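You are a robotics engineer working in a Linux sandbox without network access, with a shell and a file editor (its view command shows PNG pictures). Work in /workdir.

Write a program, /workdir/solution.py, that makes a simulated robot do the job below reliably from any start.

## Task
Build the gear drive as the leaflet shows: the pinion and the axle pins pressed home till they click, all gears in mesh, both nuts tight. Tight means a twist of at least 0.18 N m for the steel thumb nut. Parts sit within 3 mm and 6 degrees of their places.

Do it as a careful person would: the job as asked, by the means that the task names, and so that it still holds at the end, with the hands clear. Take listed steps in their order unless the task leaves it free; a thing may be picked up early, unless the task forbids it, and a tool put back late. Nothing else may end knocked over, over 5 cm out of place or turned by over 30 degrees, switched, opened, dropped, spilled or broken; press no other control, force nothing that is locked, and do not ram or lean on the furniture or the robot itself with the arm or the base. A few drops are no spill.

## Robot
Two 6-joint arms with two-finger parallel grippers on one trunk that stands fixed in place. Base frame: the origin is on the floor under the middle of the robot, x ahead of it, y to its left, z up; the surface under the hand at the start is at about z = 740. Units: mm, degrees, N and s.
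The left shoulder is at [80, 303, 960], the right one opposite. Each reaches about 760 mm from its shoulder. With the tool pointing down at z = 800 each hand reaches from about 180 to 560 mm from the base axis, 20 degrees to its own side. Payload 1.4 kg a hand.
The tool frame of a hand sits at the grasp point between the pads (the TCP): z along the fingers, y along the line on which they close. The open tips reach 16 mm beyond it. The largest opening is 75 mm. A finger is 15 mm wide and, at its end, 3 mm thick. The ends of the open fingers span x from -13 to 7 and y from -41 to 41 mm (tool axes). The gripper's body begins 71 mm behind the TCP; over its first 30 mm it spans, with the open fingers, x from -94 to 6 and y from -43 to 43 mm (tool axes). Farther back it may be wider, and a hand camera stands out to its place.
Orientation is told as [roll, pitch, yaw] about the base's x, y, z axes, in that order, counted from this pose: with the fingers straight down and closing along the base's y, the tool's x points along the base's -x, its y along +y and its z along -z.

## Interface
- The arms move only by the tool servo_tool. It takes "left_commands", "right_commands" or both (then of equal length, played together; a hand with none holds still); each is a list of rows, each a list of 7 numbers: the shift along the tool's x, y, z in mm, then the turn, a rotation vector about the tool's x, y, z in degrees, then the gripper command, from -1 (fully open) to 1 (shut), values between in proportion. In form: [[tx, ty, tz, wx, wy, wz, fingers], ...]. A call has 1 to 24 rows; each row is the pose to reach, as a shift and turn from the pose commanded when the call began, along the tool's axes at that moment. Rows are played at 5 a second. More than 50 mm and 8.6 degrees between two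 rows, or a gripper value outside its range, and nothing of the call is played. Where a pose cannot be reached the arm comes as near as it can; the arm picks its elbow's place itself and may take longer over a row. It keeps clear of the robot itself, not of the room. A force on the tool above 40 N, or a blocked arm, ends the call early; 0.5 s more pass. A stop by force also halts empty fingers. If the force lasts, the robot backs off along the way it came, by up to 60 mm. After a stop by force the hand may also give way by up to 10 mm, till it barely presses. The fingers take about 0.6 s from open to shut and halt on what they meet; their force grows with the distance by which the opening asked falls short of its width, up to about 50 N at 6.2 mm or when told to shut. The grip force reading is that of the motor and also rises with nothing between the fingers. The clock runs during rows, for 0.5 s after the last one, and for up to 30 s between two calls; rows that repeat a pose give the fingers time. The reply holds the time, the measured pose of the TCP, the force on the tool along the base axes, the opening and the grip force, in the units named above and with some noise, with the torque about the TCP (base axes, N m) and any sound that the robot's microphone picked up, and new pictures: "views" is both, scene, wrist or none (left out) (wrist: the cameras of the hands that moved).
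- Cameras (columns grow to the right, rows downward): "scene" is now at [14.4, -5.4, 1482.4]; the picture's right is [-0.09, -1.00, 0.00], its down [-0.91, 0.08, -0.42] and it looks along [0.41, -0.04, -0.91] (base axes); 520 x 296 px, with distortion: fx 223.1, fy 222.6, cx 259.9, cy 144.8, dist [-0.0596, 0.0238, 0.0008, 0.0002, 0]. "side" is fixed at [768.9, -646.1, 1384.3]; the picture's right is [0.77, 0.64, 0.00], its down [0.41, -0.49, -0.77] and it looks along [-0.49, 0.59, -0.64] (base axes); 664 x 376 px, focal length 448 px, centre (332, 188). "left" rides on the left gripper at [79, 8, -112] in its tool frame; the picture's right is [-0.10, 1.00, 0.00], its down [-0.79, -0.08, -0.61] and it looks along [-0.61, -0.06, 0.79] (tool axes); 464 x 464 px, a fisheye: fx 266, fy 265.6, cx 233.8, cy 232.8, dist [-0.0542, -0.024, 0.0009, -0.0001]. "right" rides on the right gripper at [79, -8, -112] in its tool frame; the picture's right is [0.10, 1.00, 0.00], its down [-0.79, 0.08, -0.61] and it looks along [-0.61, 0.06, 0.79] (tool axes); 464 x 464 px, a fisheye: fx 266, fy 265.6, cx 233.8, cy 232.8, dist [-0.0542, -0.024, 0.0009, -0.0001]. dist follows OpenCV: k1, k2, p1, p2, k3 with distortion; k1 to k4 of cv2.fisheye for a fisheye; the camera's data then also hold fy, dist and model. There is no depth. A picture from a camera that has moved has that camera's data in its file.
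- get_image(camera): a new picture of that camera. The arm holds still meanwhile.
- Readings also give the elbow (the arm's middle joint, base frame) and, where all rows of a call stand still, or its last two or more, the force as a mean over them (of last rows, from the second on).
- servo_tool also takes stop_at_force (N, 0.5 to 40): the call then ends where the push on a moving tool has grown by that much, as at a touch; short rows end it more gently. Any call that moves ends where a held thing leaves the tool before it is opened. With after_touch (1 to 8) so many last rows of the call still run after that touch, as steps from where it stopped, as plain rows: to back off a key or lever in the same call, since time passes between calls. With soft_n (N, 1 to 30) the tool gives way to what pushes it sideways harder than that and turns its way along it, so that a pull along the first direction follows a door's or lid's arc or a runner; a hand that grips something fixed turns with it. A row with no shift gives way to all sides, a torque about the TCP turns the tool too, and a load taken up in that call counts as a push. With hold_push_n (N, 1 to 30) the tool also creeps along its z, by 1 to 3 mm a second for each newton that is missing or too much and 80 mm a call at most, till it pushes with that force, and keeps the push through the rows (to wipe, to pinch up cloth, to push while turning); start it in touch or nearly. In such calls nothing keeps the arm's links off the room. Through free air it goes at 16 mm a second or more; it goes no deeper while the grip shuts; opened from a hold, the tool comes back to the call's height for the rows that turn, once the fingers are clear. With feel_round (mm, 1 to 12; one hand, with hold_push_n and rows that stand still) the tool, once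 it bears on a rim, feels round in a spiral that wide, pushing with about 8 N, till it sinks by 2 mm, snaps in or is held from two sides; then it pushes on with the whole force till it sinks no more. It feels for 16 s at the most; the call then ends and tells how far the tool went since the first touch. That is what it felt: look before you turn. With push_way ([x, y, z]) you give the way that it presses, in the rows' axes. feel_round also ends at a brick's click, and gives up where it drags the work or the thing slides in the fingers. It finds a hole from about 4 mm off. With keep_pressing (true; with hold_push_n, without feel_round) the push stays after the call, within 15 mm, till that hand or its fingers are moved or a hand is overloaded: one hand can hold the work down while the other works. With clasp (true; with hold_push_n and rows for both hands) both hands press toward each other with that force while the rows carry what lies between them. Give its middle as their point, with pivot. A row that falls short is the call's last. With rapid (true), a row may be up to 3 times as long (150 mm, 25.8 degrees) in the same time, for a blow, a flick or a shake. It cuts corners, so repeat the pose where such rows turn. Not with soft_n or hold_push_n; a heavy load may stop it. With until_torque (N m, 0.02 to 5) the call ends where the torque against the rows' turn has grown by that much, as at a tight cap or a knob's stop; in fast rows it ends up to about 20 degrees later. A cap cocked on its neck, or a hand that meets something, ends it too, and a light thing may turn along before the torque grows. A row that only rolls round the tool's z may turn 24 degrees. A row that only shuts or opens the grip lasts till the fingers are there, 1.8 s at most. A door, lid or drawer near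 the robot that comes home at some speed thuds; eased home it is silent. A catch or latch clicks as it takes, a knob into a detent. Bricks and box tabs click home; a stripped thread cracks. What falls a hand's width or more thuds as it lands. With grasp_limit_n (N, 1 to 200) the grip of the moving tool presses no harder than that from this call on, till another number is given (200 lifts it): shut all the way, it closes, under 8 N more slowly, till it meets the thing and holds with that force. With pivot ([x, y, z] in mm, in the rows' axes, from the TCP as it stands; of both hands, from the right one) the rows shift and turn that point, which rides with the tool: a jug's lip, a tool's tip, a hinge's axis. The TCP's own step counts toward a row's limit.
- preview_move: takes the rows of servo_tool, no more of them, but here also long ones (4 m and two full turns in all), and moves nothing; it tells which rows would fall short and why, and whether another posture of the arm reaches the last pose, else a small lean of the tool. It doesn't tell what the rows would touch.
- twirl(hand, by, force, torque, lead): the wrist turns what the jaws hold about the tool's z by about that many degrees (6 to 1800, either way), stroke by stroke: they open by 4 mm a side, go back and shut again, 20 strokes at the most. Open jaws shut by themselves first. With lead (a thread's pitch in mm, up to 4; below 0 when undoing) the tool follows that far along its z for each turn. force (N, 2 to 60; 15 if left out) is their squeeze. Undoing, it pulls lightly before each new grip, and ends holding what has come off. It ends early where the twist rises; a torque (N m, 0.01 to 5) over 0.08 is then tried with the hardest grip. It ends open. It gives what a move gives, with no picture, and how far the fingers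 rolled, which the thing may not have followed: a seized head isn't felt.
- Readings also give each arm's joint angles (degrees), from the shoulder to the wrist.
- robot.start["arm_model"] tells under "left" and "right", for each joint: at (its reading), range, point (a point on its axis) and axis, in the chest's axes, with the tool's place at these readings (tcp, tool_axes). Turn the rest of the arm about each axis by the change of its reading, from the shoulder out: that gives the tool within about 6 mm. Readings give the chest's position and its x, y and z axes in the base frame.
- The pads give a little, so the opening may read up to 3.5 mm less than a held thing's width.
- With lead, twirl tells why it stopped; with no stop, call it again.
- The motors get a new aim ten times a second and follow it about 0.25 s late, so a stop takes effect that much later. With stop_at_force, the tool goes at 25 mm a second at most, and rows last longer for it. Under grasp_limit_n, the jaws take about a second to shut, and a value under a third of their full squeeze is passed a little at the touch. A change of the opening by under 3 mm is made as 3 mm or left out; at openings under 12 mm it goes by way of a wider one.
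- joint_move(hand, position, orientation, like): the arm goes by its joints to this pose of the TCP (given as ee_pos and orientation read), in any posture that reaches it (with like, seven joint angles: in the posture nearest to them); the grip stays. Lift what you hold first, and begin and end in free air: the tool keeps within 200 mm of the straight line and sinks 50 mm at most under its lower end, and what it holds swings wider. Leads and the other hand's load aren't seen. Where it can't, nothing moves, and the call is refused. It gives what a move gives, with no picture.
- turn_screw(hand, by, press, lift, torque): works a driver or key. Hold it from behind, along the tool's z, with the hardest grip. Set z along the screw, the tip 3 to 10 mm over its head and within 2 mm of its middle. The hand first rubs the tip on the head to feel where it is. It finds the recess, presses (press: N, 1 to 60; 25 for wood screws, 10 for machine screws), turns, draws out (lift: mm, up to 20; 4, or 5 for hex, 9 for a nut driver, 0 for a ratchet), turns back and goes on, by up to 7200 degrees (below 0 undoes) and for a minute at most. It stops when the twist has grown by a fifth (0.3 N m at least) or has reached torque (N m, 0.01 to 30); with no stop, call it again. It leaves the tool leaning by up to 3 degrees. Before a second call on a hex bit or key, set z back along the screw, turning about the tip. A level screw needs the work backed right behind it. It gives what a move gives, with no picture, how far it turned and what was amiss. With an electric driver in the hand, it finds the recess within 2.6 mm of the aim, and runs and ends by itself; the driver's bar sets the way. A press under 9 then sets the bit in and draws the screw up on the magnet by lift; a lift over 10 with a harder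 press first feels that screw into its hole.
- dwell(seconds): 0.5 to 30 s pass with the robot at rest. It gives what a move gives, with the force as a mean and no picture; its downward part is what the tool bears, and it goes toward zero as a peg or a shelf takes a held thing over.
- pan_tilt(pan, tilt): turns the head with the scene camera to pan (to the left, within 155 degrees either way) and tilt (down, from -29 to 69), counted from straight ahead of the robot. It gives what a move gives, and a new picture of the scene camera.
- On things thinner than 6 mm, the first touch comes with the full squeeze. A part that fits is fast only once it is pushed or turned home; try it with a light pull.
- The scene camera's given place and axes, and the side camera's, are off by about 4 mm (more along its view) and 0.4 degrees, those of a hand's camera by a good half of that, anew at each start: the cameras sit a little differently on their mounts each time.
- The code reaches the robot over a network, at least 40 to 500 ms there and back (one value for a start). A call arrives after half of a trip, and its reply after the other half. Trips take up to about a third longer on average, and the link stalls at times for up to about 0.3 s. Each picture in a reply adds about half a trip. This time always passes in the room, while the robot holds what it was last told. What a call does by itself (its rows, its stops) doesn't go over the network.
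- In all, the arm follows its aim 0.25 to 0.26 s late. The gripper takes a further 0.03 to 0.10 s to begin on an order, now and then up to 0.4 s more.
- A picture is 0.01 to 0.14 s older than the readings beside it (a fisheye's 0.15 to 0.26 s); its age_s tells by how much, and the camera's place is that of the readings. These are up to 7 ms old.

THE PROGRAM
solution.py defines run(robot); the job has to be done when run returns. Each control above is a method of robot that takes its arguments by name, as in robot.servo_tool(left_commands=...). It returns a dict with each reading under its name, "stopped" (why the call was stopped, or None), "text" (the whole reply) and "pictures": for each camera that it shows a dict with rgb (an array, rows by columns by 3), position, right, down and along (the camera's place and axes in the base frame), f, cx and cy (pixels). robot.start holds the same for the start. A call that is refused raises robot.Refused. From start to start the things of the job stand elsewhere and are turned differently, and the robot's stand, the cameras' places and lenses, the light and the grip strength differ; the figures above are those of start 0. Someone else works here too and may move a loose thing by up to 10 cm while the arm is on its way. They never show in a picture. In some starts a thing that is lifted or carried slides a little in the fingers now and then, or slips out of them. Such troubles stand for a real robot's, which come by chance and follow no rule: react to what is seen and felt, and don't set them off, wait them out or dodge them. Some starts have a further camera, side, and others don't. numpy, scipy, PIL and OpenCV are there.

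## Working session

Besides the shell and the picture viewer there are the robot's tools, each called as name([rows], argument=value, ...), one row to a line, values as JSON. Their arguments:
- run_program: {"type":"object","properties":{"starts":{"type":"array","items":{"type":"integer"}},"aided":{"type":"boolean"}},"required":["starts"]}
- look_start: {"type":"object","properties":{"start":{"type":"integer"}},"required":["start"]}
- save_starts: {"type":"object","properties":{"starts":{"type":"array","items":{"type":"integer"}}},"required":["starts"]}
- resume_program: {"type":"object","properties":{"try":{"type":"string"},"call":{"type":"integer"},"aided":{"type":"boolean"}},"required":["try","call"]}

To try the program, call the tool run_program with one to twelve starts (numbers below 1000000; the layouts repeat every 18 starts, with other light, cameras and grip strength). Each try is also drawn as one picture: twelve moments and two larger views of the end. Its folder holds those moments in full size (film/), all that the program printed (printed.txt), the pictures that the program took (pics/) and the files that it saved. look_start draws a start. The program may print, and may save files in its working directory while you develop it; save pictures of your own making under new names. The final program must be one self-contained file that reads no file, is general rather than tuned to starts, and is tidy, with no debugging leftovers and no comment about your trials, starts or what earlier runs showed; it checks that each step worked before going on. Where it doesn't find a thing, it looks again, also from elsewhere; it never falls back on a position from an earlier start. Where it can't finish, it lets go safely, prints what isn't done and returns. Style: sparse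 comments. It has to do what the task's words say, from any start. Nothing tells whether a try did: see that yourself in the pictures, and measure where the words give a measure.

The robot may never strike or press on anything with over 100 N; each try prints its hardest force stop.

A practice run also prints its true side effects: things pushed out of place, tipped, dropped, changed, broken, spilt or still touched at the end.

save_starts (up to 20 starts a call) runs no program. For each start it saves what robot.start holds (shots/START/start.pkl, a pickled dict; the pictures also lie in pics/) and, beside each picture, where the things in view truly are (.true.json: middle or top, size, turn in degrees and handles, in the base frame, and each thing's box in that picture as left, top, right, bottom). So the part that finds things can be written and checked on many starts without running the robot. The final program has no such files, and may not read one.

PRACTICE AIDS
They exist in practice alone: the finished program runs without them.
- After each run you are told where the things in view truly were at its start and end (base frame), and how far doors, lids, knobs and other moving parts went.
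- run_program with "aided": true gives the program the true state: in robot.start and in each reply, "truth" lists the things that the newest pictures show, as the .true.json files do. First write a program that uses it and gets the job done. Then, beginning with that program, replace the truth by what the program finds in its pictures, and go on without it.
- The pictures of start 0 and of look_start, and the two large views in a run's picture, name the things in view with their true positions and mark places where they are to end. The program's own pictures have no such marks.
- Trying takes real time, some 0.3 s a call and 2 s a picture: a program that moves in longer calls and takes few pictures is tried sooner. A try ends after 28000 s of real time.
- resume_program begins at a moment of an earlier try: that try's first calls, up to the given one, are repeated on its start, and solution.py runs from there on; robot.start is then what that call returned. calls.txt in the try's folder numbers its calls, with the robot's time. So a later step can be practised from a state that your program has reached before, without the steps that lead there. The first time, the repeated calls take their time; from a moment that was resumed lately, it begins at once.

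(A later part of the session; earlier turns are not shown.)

View /workdir/v/a.png

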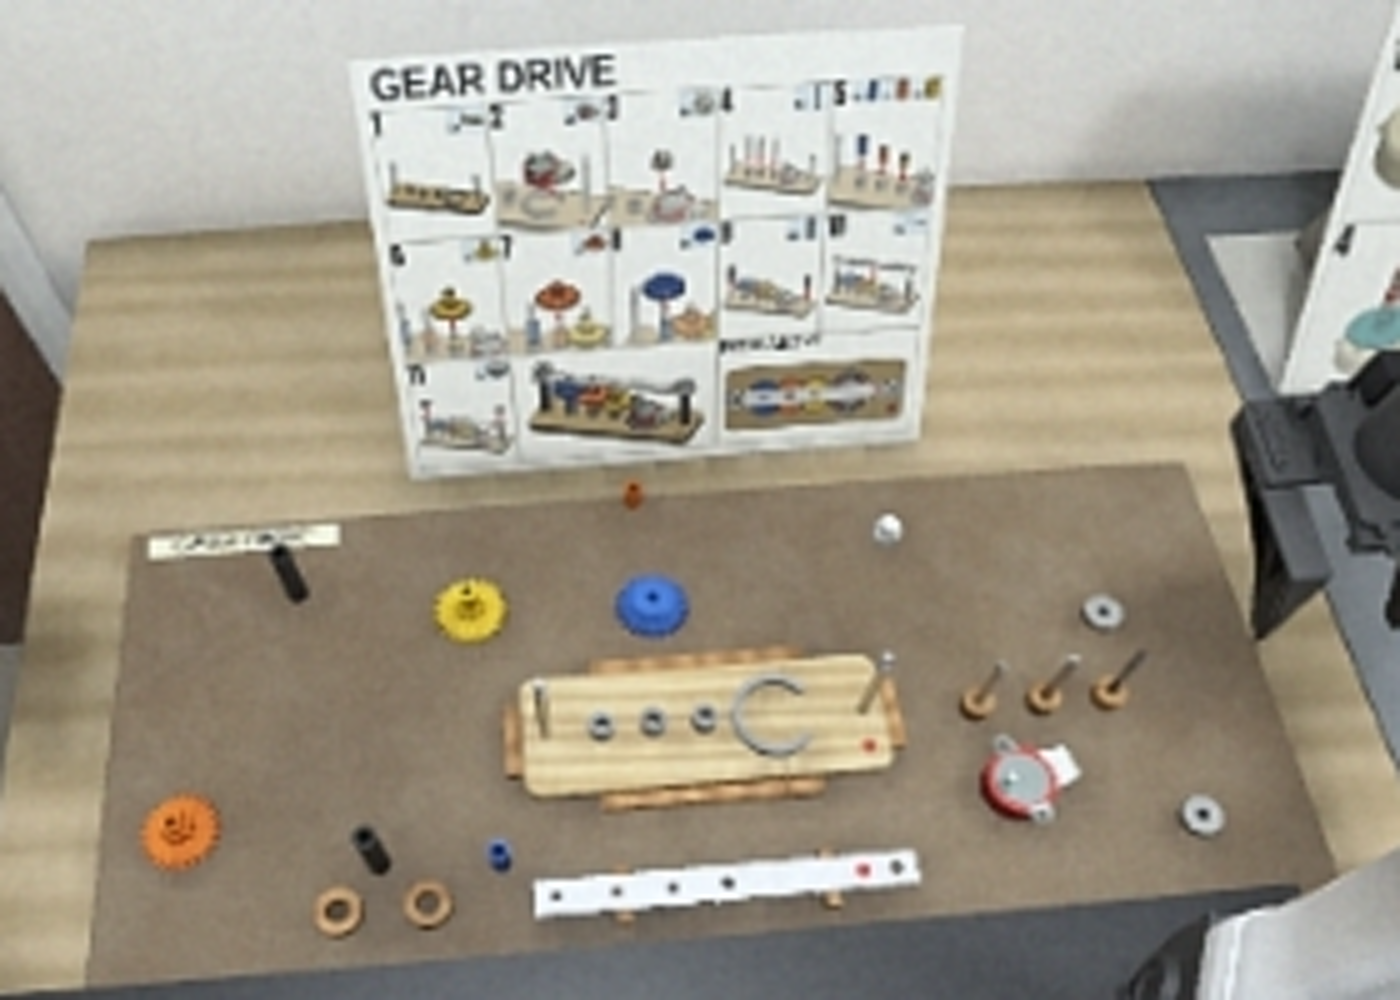

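View /workdir/v/b.png

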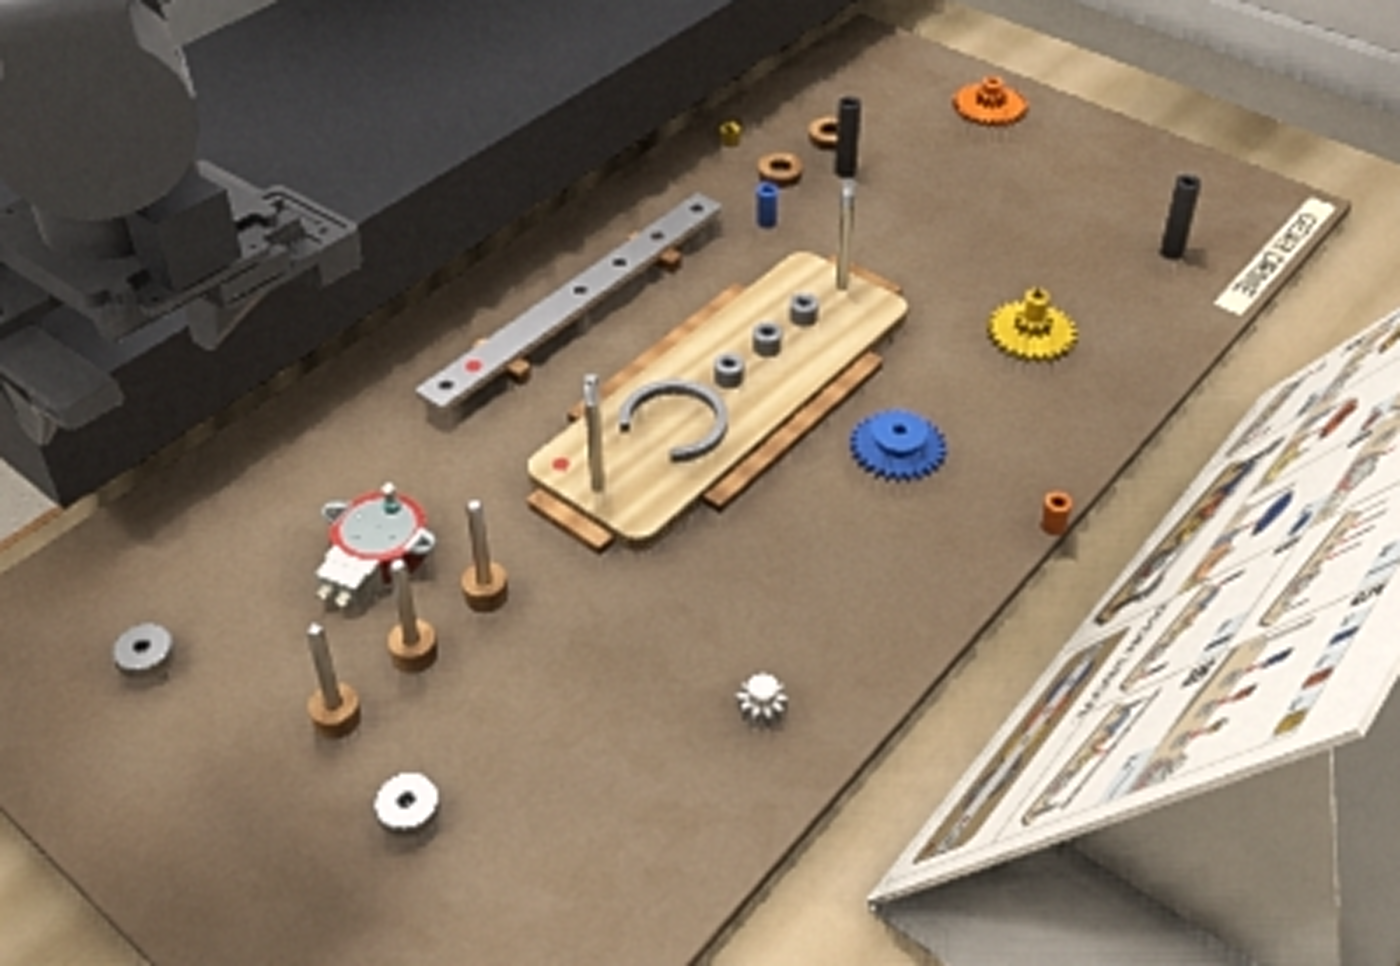

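```bash
cd /workdir; python3 -c "
import cv2,numpy as np
for k in range(2):
    ims=[cv2.imread(f'shots/{s}/pics/000_scene.png') for s in range(9*k,9*k+9)]
    cv2.imwrite(f'v/m{k}.png',np.vstack([np.hstack(ims[i*3:i*3+3]) for i in range(3)]))
ims=[cv2.imread(f'shots/{s}/pics/000_side.png') for s in range(1,7)]
cv2.imwrite(f'v/m2.png',np.vstack([np.hstack(ims[i*2:i*2+2]) for i in range(3)]))
"
```

```text
(no output)
```

View /workdir/v/m0.png

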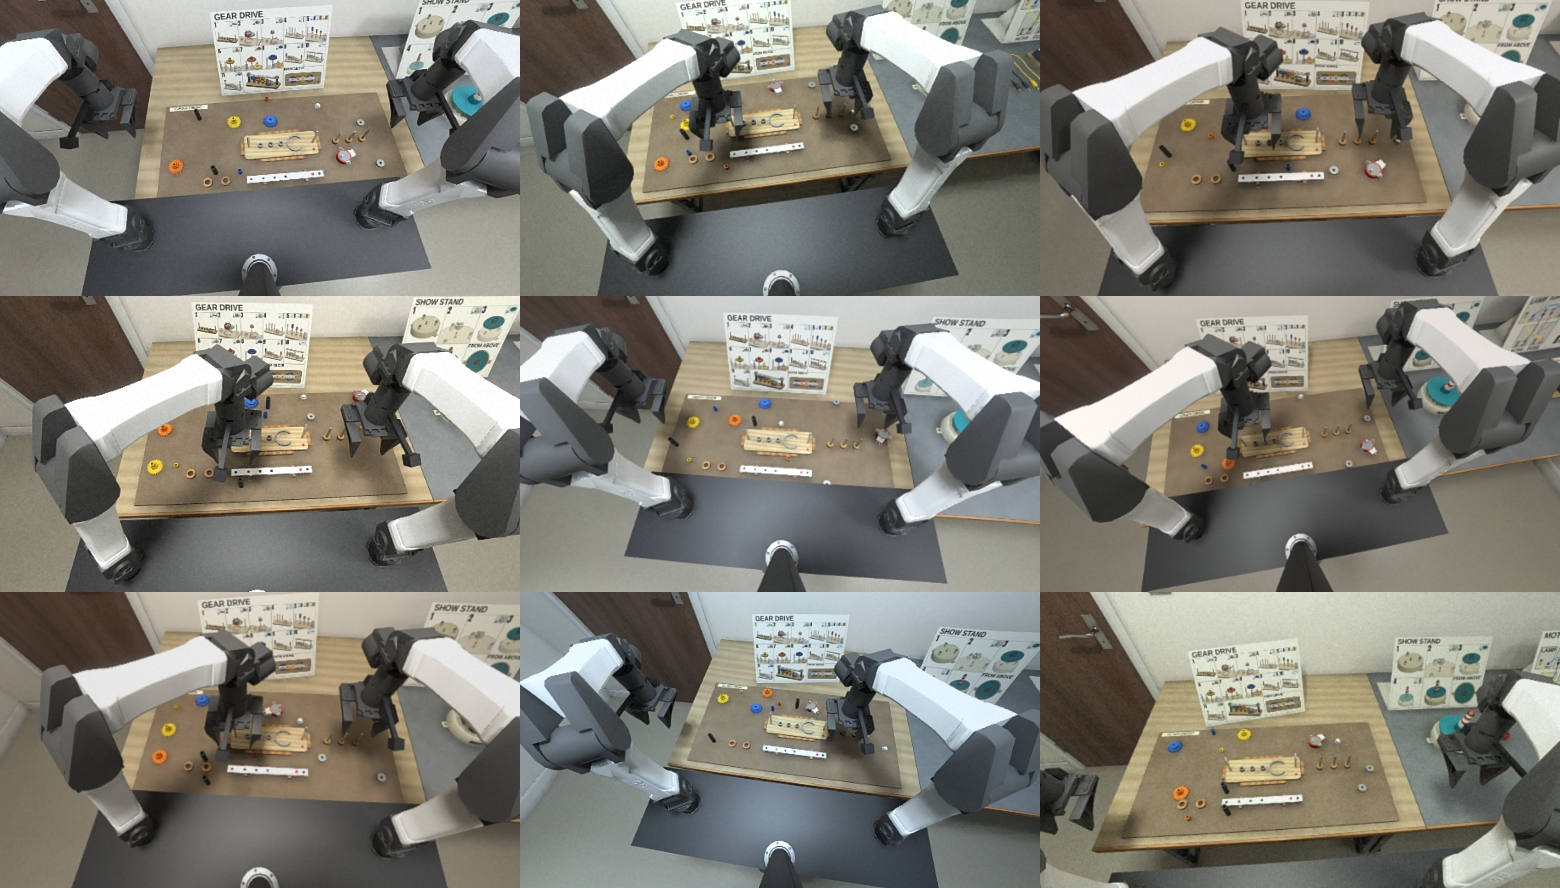

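View /workdir/v/m1.png

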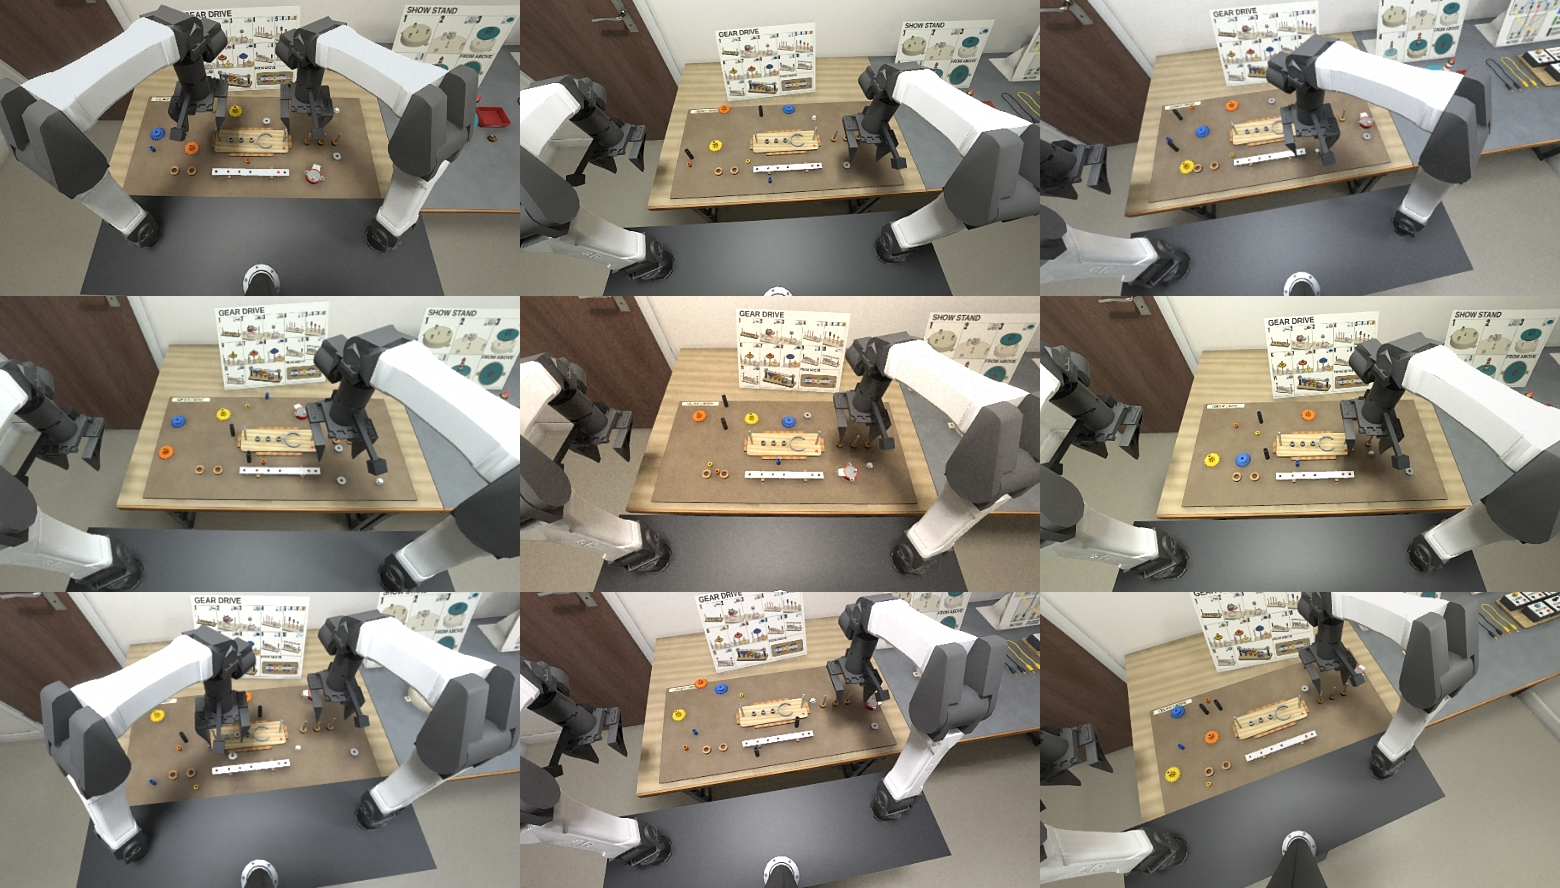

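View /workdir/v/m2.png

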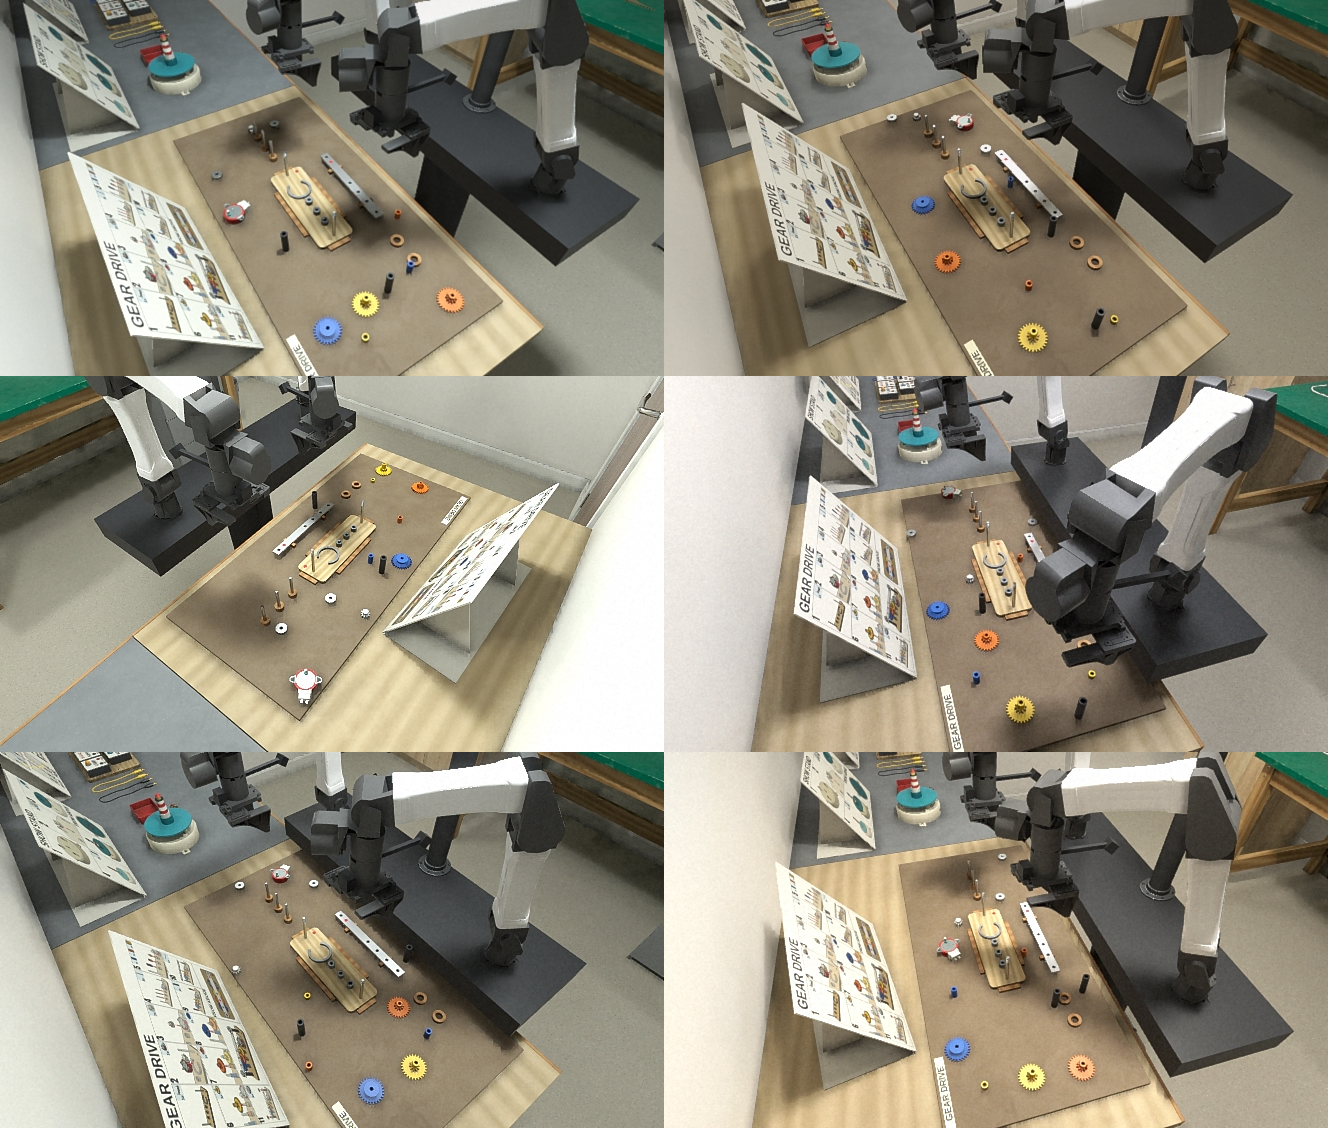

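look_start(start=7)

```text
time_s: 0.0
left_ee_pos: [274.5, 444.9, 963.1]
left_orientation: [0.1, 1.1, 0.6]
left_ft_force: [0.6, 0.0, 0.2]
left_torque: [0.02, -0.01, -0.03]
left_opening: 75.1
left_grasp_force: 0.0
left_joint angles: [-29.0, 6.3, 0.0, 101.9, 72.6, 90.5, -28.5]
left_elbow: [103.1, 323.9, 1222.1]
right_ee_pos: [298.2, -147.5, 965.9]
right_orientation: [0.5, 0.3, 0.5]
right_ft_force: [0.4, -0.8, -0.2]
right_torque: [0.0, 0.01, 0.02]
right_opening: 75.1
right_grasp_force: 0.0
right_joint angles: [28.1, 10.7, 0.0, 96.1, 73.2, 89.4, 27.7]
right_elbow: [121.1, -267.2, 1219.0]
chest position: [0.1, 0.1, 960.0]
chest axes: [[1.0, 0.0004, 0.0], [-0.0004, 1.0, 0.0], [0.0, 0.0, 1.0]]
head pan, tilt: [7.6, 63.0]
pictures: runs/002_start7/pics/000_scene.png, runs/002_start7/pics/000_right.png, runs/002_start7/pics/000_left.png, runs/002_start7/pics/000_side.png
```

```bash
mkdir -p /workdir/dev && cd /workdir && cat > dev/geo0.py <<'E'
import numpy as np, cv2, pickle, time, json
from scipy.spatial.transform import Rotation as Rot
R0=np.diag([-1.,1,-1])
def rpy2R(o): return Rot.from_euler('xyz',o,degrees=True).as_matrix()@R0
def R2rpy(R): return Rot.from_matrix(R@R0).as_euler('xyz',degrees=True)
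def camR(p): 
    M=np.array([p['right'],p['down'],p['along']],float).T
    u,_,v=np.linalg.svd(M); return u@v
def rays(p,uv):
    uv=np.asarray(uv,float).reshape(-1,1,2)
    K=np.array([[p['f'],0,p['cx']],[0,p.get('fy',p['f']),p['cy']],[0,0,1.]])
    if p.get('model')=='fisheye': n=cv2.fisheye.undistortPoints(uv,K,np.array(p['dist'],float))
    else: n=cv2.undistortPoints(uv,K,np.array(p.get('dist',[0,0,0,0]),float))
    n=n.reshape(-1,2); d=np.c_[n,np.ones(len(n))]@camR(p).T
    return d/np.linalg.norm(d,axis=1)[:,None]
def onz(p,uv,z):
    d=rays(p,uv); o=np.array(p['position']); return o+d*((z-o[2])/d[:,2])[:,None]
E
python3 - <<'E'
import sys; sys.path.insert(0,'/workdir/dev')
from geo0 import *
s=pickle.load(open('/workdir/shots/0/start.pkl','rb'))
sc=s['pictures']['scene']; sd=s['pictures']['side']
print(onz(sc,[[222,95],[324,87]],745))
def tri(a,ua,b,ub):
    A=0;B=0
    for p,u in((a,ua),(b,ub)):
        d=rays(p,[u])[0]; M=np.eye(3)-np.outer(d,d); A=A+M;B=B+M@p['position']
    return np.linalg.solve(A,B)
print(tri(sc,[210,12],sd,[619,133]),tri(sc,[332,5],sd,[519,311]),tri(sc,[324,87],sd,[379,358]))
print('mat',onz(sc,[[166,107],[377,92],[407,174],[158,196]],749))
E
```

```text
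[[ 586.25050816   97.90988442  745.        ]
 [ 590.16434915 -325.36868049  745.        ]]
[ 735.67394504   97.21380593 1002.84899543] [ 742.68072943 -320.81968878 1000.54099848] [ 592.42392425 -324.10228     744.4741647 ]
mat [[ 546.41035926  320.91936806  749.        ]
 [ 544.4642561  -539.51971444  749.        ]
 [ 190.67065512 -535.75764454  749.        ]
 [ 192.4324861   317.5697983   749.        ]]
```

```bash
cd /workdir && cat > dev/explore_base.py <<'E'
LOG=[]
def call(robot,name,**kw):
    r=getattr(robot,name)(**kw)
    LOG.append((name,kw,r))
    return r
def dump():
    pickle.dump(LOG,open('log.pkl','wb'))
class Arm:
    def __init__(s,robot,side):
        s.robot,s.side=robot,side
        s.read(robot.start); s.cp,s.cR=s.p.copy(),s.R.copy(); s.g=-1.
    def read(s,r):
        s.r=r; s.p=np.array(r[s.side+'_ee_pos']); s.R=rpy2R(r[s.side+'_orientation']); s.f=np.array(r[s.side+'_ft_force'])
    def rows(s,rows,**kw):
        r=call(s.robot,'servo_tool',**{s.side+'_commands':[[float(x) for x in w] for w in rows]},**kw)
        w=rows[-1]; s.cp=s.cp+s.cR@np.array(w[:3]); s.cR=s.cR@Rot.from_rotvec(w[3:6],degrees=True).as_matrix(); s.g=w[6]
        s.read(r); return r
    def go(s,p,R=None,g=None,step=35,astep=7,hold=0,**kw):
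        R=s.cR if R is None else R; g=s.g if g is None else g
        while True:
            t=s.cR.T@(np.array(p)-s.cp); w=Rot.from_matrix(s.cR.T@R).as_rotvec(degrees=True)
            n=max(1,int(np.ceil(max(np.linalg.norm(t)/step,np.linalg.norm(w)/astep))))
            if n+hold<=24: return s.rows([[*(t*min(i,n)/n),*(w*min(i,n)/n),g] for i in range(1,n+1+hold)],**kw)
            s.rows([[*(t*i/n),*(w*i/n),g] for i in range(1,19)])
    def show(s,tag=''):
        r=s.r
        print(tag,s.side,'t',r['time_s'],'cmd',s.cp.round(1),R2rpy(s.cR).round(1),'err',(s.p-s.cp).round(1),Rot.from_matrix(s.R@s.cR.T).as_rotvec(degrees=True).round(1),'f',s.f,'op',r[s.side+'_opening'],r[s.side+'_grasp_force'],r['stopped'])
    def pic(s): 
        r=call(s.robot,'get_image',camera=s.side); return r['pictures'][s.side]
E
cat > dev/e1.py <<'E'
def run(robot):
    import os
    print(os.getcwd(), [a for a in dir(robot) if not a.startswith('_')])
    LOG.append(('start',{},robot.start))
    A=Arm(robot,'right'); B=Arm(robot,'left')
    t0=time.time()
    try:
        r=call(robot,'pan_tilt',pan=-10,tilt=45); print(r['text'])
        for y,z,x in [(-230,1010,590),(-110,1010,590),(10,1010,590),(10,920,545),(-110,920,545),(-230,920,545)]:
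            r=A.go([x,y,z],rpy2R([0,-45,0]),hold=2,views='wrist'); A.show(); print(time.time()-t0)
        print(r['text']); print(r.keys())
        A.go([400,-230,950],rpy2R([0,0,0]),hold=2,views='wrist'); A.show()
        for p in [(400,-110,900),(400,-170,880),(400,-50,880),(330,-335,850),(395,-360,870),(540,-274,820),(450,-423,810),(500,-84,820),(280,-200,830)]:
            A.go([A.cp[0],A.cp[1],900]); A.go([p[0],p[1],900])
            A.go(p,hold=2,views='wrist'); A.show(); print(time.time()-t0)
        r=call(robot,'get_image',camera='right'); print(r['text'],r.keys())
        r=call(robot,'preview_move',right_commands=[[-500,0,0,0,0,0,-1]]); print(r)
    finally: dump()
E
cat dev/geo0.py dev/explore_base.py dev/e1.py > solution.py
```

```text
(no output)
```

run_program(starts=[0])

```text
start 0: the program ran to its end; ended at 56 s after 37 calls; force stops 0; side effects: none; picture: runs/003_start0/film.png
truly, at the start (base frame, mm): red gear motor middle [278.0, -335.0, 767.0], turned -74.0 degrees; yellow spacer middle [171.0, 101.0, 755.0], turned -55.0 degrees; yellow gear middle [451.0, 53.0, 765.0], turned -70.0 degrees; orange spacer middle [543.0, -79.0, 759.0], turned -168.0 degrees; orange gear middle [292.0, 261.0, 761.0], turned -123.0 degrees; blue spacer middle [252.0, 40.0, 763.0], turned 8.0 degrees; blue gear middle [444.0, -84.0, 757.0], turned 132.0 degrees; black sleeve middle [480.0, 185.0, 779.0], turned 30.0 degrees; black sleeve middle [258.0, 123.0, 779.0], turned 178.0 degrees; bridge bar middle [220.0, -110.0, 764.0], turned -90.0 degrees; white pinion middle [494.0, -274.0, 758.0], turned -71.0 degrees; axle pin middle [340.0, -310.0, 783.0], turned -90.0 degrees; axle pin middle [340.0, -360.0, 783.0], turned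 -90.0 degrees; axle pin middle [340.0, -410.0, 783.0], turned -90.0 degrees; steel thumb nut middle [406.0, -423.0, 755.0], turned 0.0 degrees; steel thumb nut middle [240.0, -448.0, 755.0], turned 70.0 degrees
truly, at the end (base frame, mm): red gear motor middle [278.0, -335.0, 767.0], turned -74.0 degrees; yellow spacer middle [171.0, 101.0, 755.0], turned -55.0 degrees; yellow gear middle [451.0, 53.0, 765.0], turned -70.0 degrees; orange spacer middle [543.0, -79.0, 759.0], turned -168.0 degrees; orange gear middle [292.0, 261.0, 761.0], turned -123.0 degrees; blue spacer middle [252.0, 40.0, 763.0], turned 8.0 degrees; blue gear middle [444.0, -84.0, 757.0], turned 132.0 degrees; black sleeve middle [480.0, 185.0, 779.0], turned 30.0 degrees; black sleeve middle [258.0, 123.0, 779.0], turned 178.0 degrees; bridge bar middle [220.0, -110.0, 764.0], turned -90.0 degrees; white pinion middle [494.0, -274.0, 758.0], turned -71.0 degrees; axle pin middle [340.0, -310.0, 783.0], turned -90.0 degrees; axle pin middle [340.0, -360.0, 783.0], turned -90.0 degrees; axle pin middle [340.0, -410.0, 783.0], turned -90.0 degrees; steel thumb nut middle [406.0, -423.0, 755.0], turned 0.0 degrees; steel thumb nut middle [240.0, -448.0, 755.0], turned 70.0 degrees
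ition: [-0.1, -0.0, 960.0]
chest axes: [[1.0, 0.0, 0.0], [0.0, 1.0, 0.0], [0.0, 0.0, 1.0]]
head pan, tilt: [-10.0, 45.0]
dict_keys(['stopped', 'text', 'time_s', 'left_ee_pos', 'left_orientation', 'left_ft_force', 'left_mean force', 'left_torque', 'left_opening', 'left_grasp_force', 'left_joint angles', 'left_elbow', 'right_ee_pos', 'right_orientation', 'right_ft_force', 'right_mean force', 'right_torque', 'right_opening', 'right_grasp_force', 'right_joint angles', 'right_elbow', "right joints allow a turn about the tool's z of", 'chest position', 'chest axes', 'head pan, tilt', 'pictures'])
 right t 16.3 cmd [ 400. -230.  950.] [ 0.  0. -0.] err [ -1.5 -50.9  -0.1] [-0.6 -0.9  0.4] f [-3.   0.1 -0.5] op 75.0 0.0 None
 right t 20.1 cmd [ 400. -110.  900.] [ 0.  0. -0.] err [ -1.9 -46.3   1.9] [ 0.  -1.   0.6] f [-3.1 -1.  -0.2] op 75.0 0.1 None
12.610682010650635
 right t 23.4 cmd [ 400. -170.  880.] [ 0.  0. -0.] err [ -1.2 -47.3   1. ] [-0.4  0.1 -0.8] f [ 0.6  0.1 -0.1] op 75.0 0.0 None
14.48913860321045
 right t 27.1 cmd [400. -50. 880.] [ 0.  0. -0.] err [  0.8 -45.7   7.8] [ 0.3 -0.9  0.6] f [ 0.7 -0.4  0.6] op 75.0 0.1 None
16.572896242141724
 right t 31.9 cmd [ 330. -335.  850.] [ 0.  0. -0.] err [ -0.5 -47.5   2.4] [-0.7 -0.4 -0.7] f [-0.5  0.1  0.5] op 75.0 0.1 None
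19.15218997001648
 right t 35.4 cmd [ 395. -360.  870.] [ 0.  0. -0.] err [  1.  -46.7   4.8] [-0.7 -0.4 -0.4] f [-0.1  0.2  1.4] op 75.0 0.1 None
21.08620595932007
 right t 39.7 cmd [ 540. -274.  820.] [ 0.  0. -0.] err [-32.  -64.6 -11.7] [-0.2  1.3  0.3] f [ 3.2  0.1 -1.1] op 75.0 0.2 None
23.448991775512695
 right t 44.4 cmd [ 450. -423.  810.] [ 0.  0. -0.] err [-28.7 -66.1   4.2] [-0.8 -0.6 -0.8] f [ 0.1 -0.3  0.4] op 75.0 0.0 None
26.028545141220093
 right t 50.1 cmd [500. -84. 820.] [ 0.  0. -0.] err [-27.7 -62.4   6.9] [ 0.6 -0.9  0.6] f [ 0.5 -0.1  0.9] op 75.0 0.0 None
29.035282373428345
 right t 55.3 cmd [ 280. -200.  830.] [ 0.  0. -0.] err [-28.4 -61.3  -0.9] [ 0.2 -0.6 -0.2] f [-0.3  0.1  1.1] op 75.0 0.0 None
31.982218980789185
taken dict_keys(['stopped', 'text', 'taken', 'pictures'])
{'stopped': None, 'text': 'right hand would fall short: row 1 (row 1: joint 4 at its end (1 is at the shoulder); short by 210.0 mm and 0.0 degrees; no clear posture reaches the last pose from here)', 'right hand would fall short': 'row 1 (row 1: joint 4 at its end (1 is at the shoulder); short by 210.0 mm and 0.0 degrees; no clear posture reaches the last pose from here)', 'pictures': {}}
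```

```bash
cd /workdir; ls runs/003_start0 runs/003_start0/pics | head -60; head -50 runs/003_start0/printed.txt; cat runs/003_start0/calls.txt | cut -c1-200 | head -20
```

```text
runs/003_start0:
calls.txt
film
film.png
log.pkl
pics
printed.txt
solution.py

runs/003_start0/pics:
000_left.json
000_left.png
000_right.json
000_right.png
000_scene.json
000_scene.png
000_side.json
000_side.png
001_scene.json
001_scene.png
002_right.json
002_right.png
003_right.json
003_right.png
005_right.json
005_right.png
006_right.json
006_right.png
007_right.json
007_right.png
009_right.json
009_right.png
010_right.json
010_right.png
014_right.json
014_right.png
017_right.json
017_right.png
021_right.json
021_right.png
025_right.json
025_right.png
028_right.json
028_right.png
032_right.json
032_right.png
036_right.json
036_right.png
040_right.json
040_right.png
044_right.json
044_right.png
045_right.json
045_right.png
/workdir/runs/003_start0 ['Refused', 'start']
time_s: 1.4
left_ee_pos: [316.4, 347.7, 963.5]
left_orientation: [0.4, 1.1, 0.6]
left_ft_force: [-0.2, 0.1, 0.3]
left_torque: [-0.01, 0.01, 0.0]
left_opening: 75.0
left_grasp_force: 0.1
left_joint angles: [-8.8, 8.0, 0.0, 99.9, 73.0, 90.5, -8.2]
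left_elbow: [116.1, 308.9, 1221.0]
right_ee_pos: [284.6, -427.8, 965.8]
right_orientation: [-0.7, 0.3, -0.7]
right_ft_force: [-0.5, -1.1, -1.0]
right_torque: [0.0, -0.01, 0.01]
right_opening: 75.0
right_grasp_force: 0.1
right_joint angles: [-25.1, 5.7, 0.0, 101.9, 72.4, 90.7, -24.4]
right_elbow: [102.0, -319.9, 1223.0]
chest position: [-0.1, -0.0, 960.0]
chest axes: [[1.0, 0.0, 0.0], [0.0, 1.0, 0.0], [0.0, 0.0, 1.0]]
head pan, tilt: [-10.0, 45.0]
 right t 4.7 cmd [ 590. -230. 1010.] [ -0. -45.  -0.] err [-9.6 -0.2 -1.1] [-0.   1.1  1.1] f [-1.7 -0.7 -1.3] op 75.0 0.1 None
2.7597484588623047
 right t 6.6 cmd [ 590. -110. 1010.] [ -0. -45.   0.] err [-4.6  4.2  9.3] [ 0.6 -0.7  1.4] f [-2.4 -1.7 -1.2] op 75.0 0.0 None
4.041071176528931
 right t 8.1 cmd [ 590.   10. 1010.] [ -0. -45.   0.] err [ -1.6 -39.9  10.1] [ 0.9 -0.9  1.3] f [-1.   0.3  0.4] op 75.0 0.1 None
5.111759185791016
 right t 9.8 cmd [545.  10. 920.] [ -0. -45.   0.] err [ -4.4 -49.  -17.3] [-1.   2.2  0.9] f [ 1.7  1.1 -0.5] op 75.0 0.1 None
6.333237648010254
 right t 11.8 cmd [ 545. -110.  920.] [ -0. -45.   0.] err [ -2.  -46.  -12.6] [-0.5  1.4 -0.8] f [1.7 0.1 0.1] op 75.0 0.1 None
7.592626094818115
 right t 13.7 cmd [ 545. -230.  920.] [ -0. -45.   0.] err [ -1.6 -49.4 -11.8] [-0.1  1.7 -0.9] f [ 2.3  0.9 -0.1] op 75.0 0.0 None
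8.827572107315063
time_s: 13.7
left_ee_pos: [316.4, 347.6, 963.6]
left_orientation: [0.4, 1.1, 0.6]
left_ft_force: [0.1, -0.4, 0.3]
left_mean force: [0.14, 0.12, 0.0]
left_torque: [0.0, 0.02, 0.02]
left_opening: 75.0
left_grasp_force: 0.0
left_joint angles: [-8.8, 8.0, 0.0, 99.9, 73.0, 90.5, -8.2]
left_elbow: [116.1, 308.9, 1221.0]
right_ee_pos: [543.4, -279.4, 908.2]
right_orientation: [-0.1, -43.3, -0.8]
right_ft_force: [2.3, 0.9, -0.1]
right_mean force: [2.16, 0.22, -0.3]
right_torque: [-0.01, 0.0, -0.03]
right_opening: 75.0
right_grasp_force: 0.0
1 1.4 s pan_tilt
2 4.7 s servo_tool
3 6.6 s servo_tool
4 8.1 s servo_tool
5 9.8 s servo_tool
6 11.8 s servo_tool
7 13.7 s servo_tool
8 16.3 s servo_tool
9 17.4 s servo_tool
10 18.9 s servo_tool
11 20.1 s servo_tool
12 21.1 s servo_tool
13 22.1 s servo_tool
14 23.4 s servo_tool
15 24.3 s servo_tool
16 25.8 s servo_tool
17 27.1 s servo_tool
18 28.0 s servo_tool
19 30.5 s servo_tool
20 31.9 s servo_tool
```

```bash
cd /workdir; cat > dev/sheet.py <<'E'
import sys,cv2,numpy as np
# usage: sheet.py out cols scale rot files...
out,cols,sc,rot=sys.argv[1],int(sys.argv[2]),float(sys.argv[3]),int(sys.argv[4]); fs=sys.argv[5:]
ims=[]
for f in fs:
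    crop=None
    if ':' in f: f,c=f.split(':'); crop=list(map(int,c.split(',')))
    im=cv2.imread(f)
    if crop: im=im[crop[1]:crop[3],crop[0]:crop[2]]
    if rot: im=im[::-1,::-1]
    im=cv2.resize(im,None,fx=sc,fy=sc,interpolation=cv2.INTER_CUBIC)
    cv2.putText(im,f.split('/')[-1][:-4],(3,14),0,.5,(0,255,0),1); ims.append(im)
h=max(i.shape[0] for i in ims); w=max(i.shape[1] for i in ims)
ims=[np.pad(i,((0,h-i.shape[0]),(0,w-i.shape[1]),(0,0))) for i in ims]
while len(ims)%cols: ims.append(np.zeros_like(ims[0]))
cv2.imwrite(out,np.vstack([np.hstack(ims[i:i+cols]) for i in range(0,len(ims),cols)]))
E
P=runs/003_start0/pics; python3 dev/sheet.py v/a.png 3 1 1 $P/00[235679]_right.png
```

```text
(no output)
```

View /workdir/v/a.png

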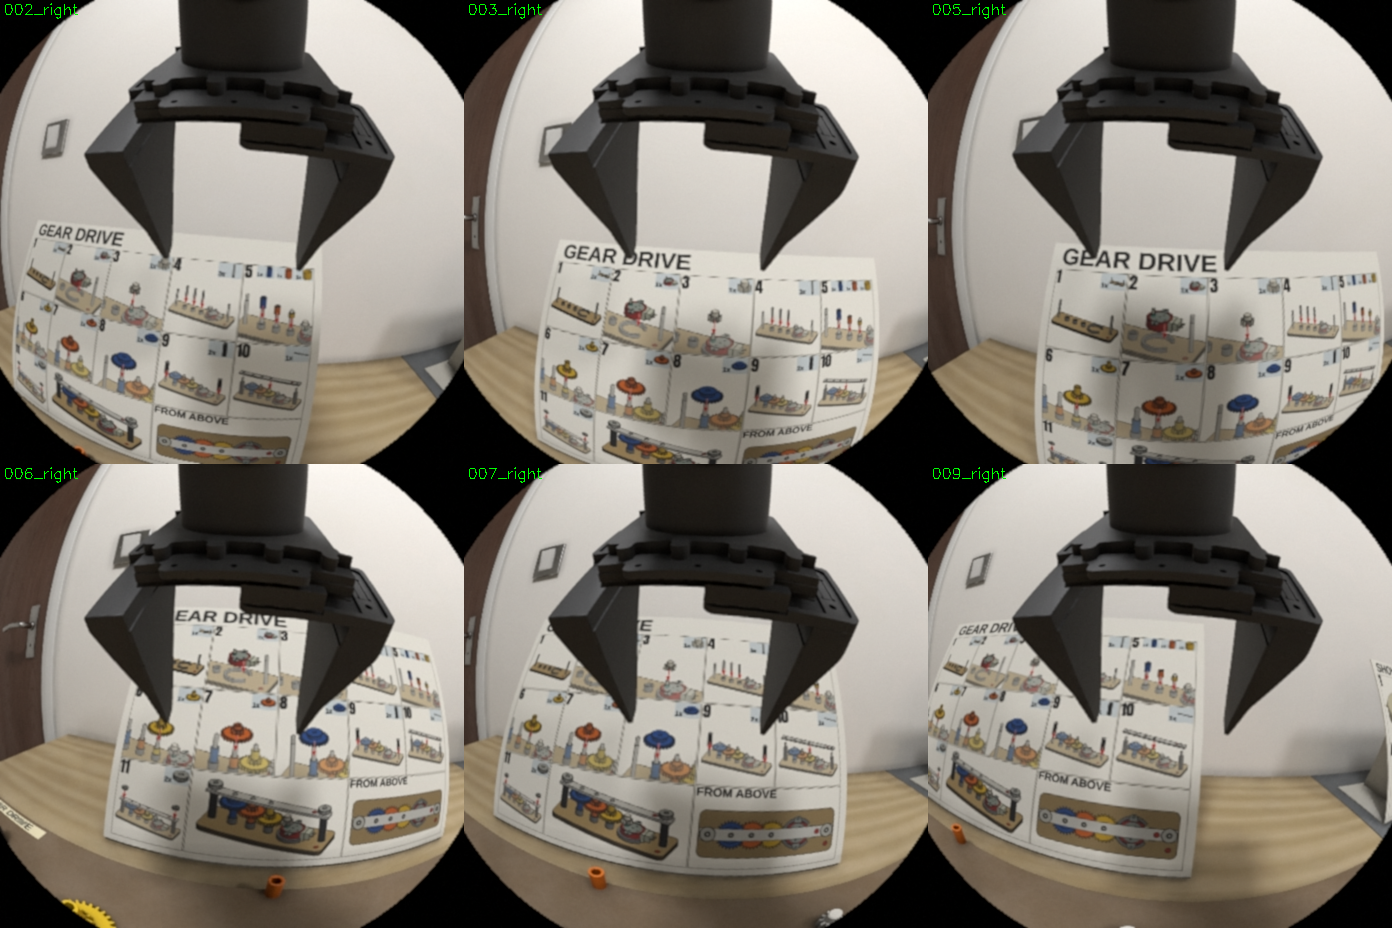

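```bash
cd /workdir; P=runs/003_start0/pics; python3 dev/sheet.py v/a.png 1 4 1 $P/005_right.png:0,0,370,220;  python3 dev/sheet.py v/b.png 1 4 1 $P/007_right.png:70,50,440,300
```

```text
(no output)
```

View /workdir/v/a.png

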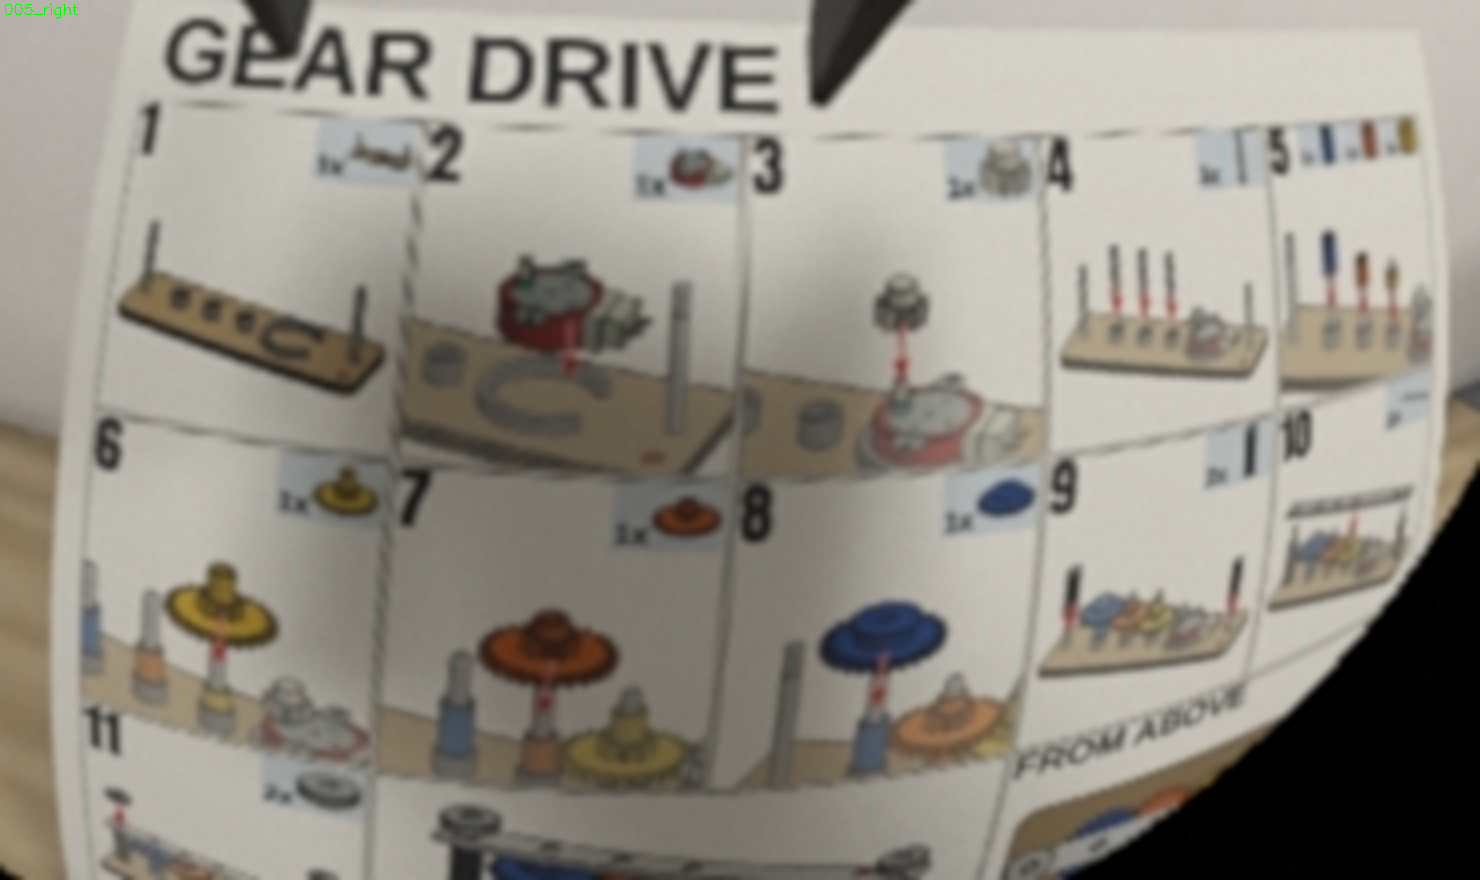

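View /workdir/v/b.png

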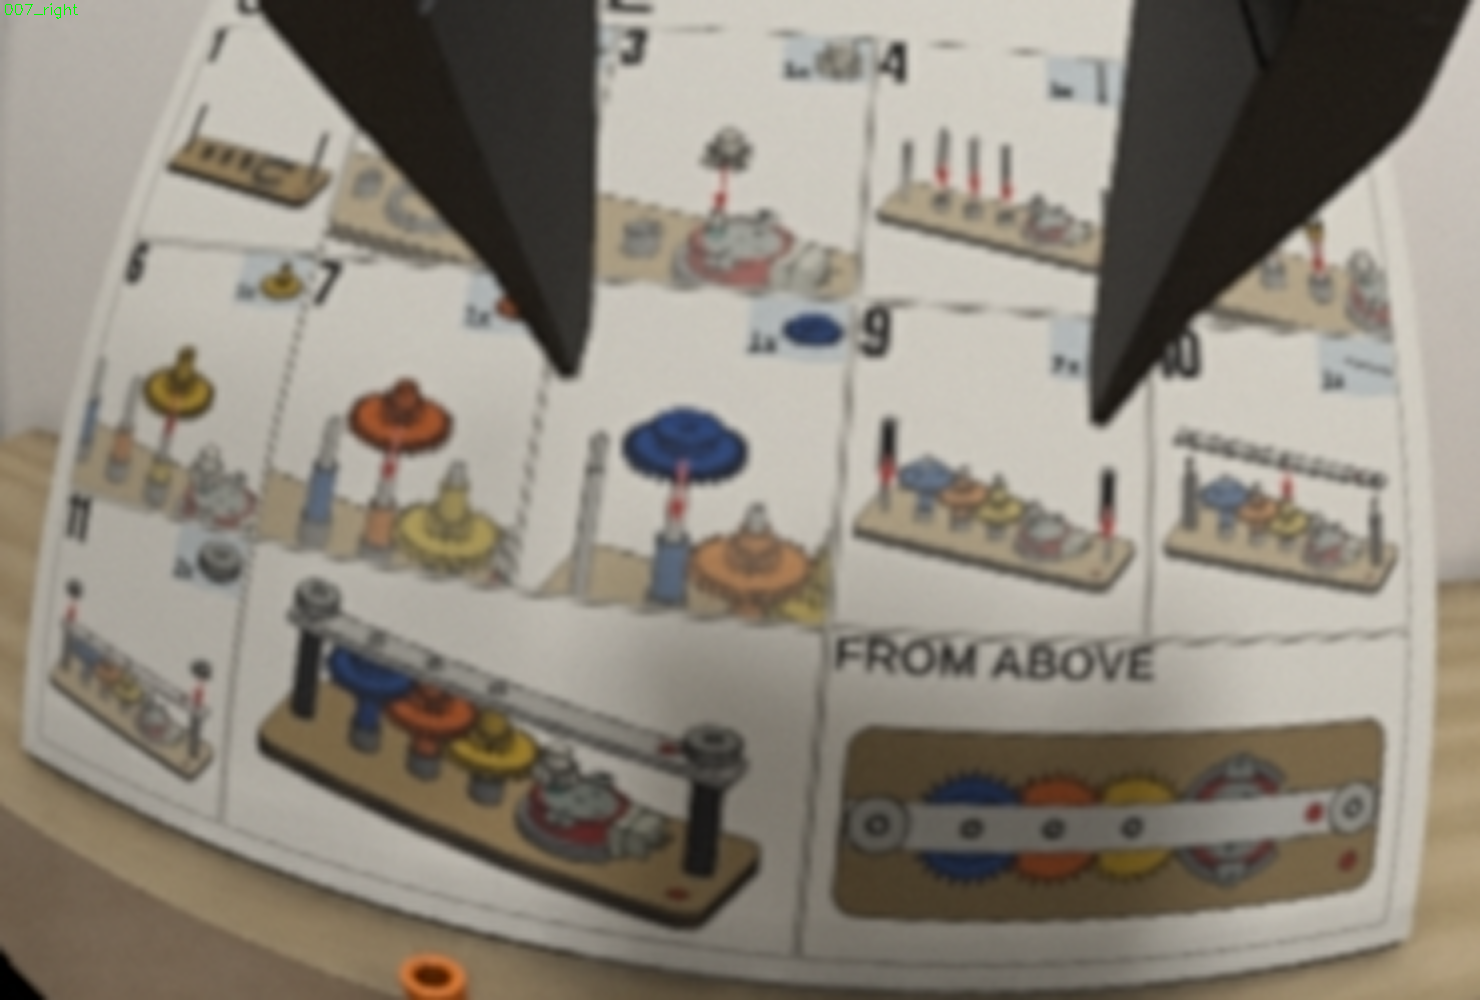

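```bash
cd /workdir; P=runs/003_start0/pics; python3 dev/sheet.py v/a.png 3 1.1 1 $P/0{10,14,17,21,25,28,32,36,40}_right.png
```

```text
(no output)
```

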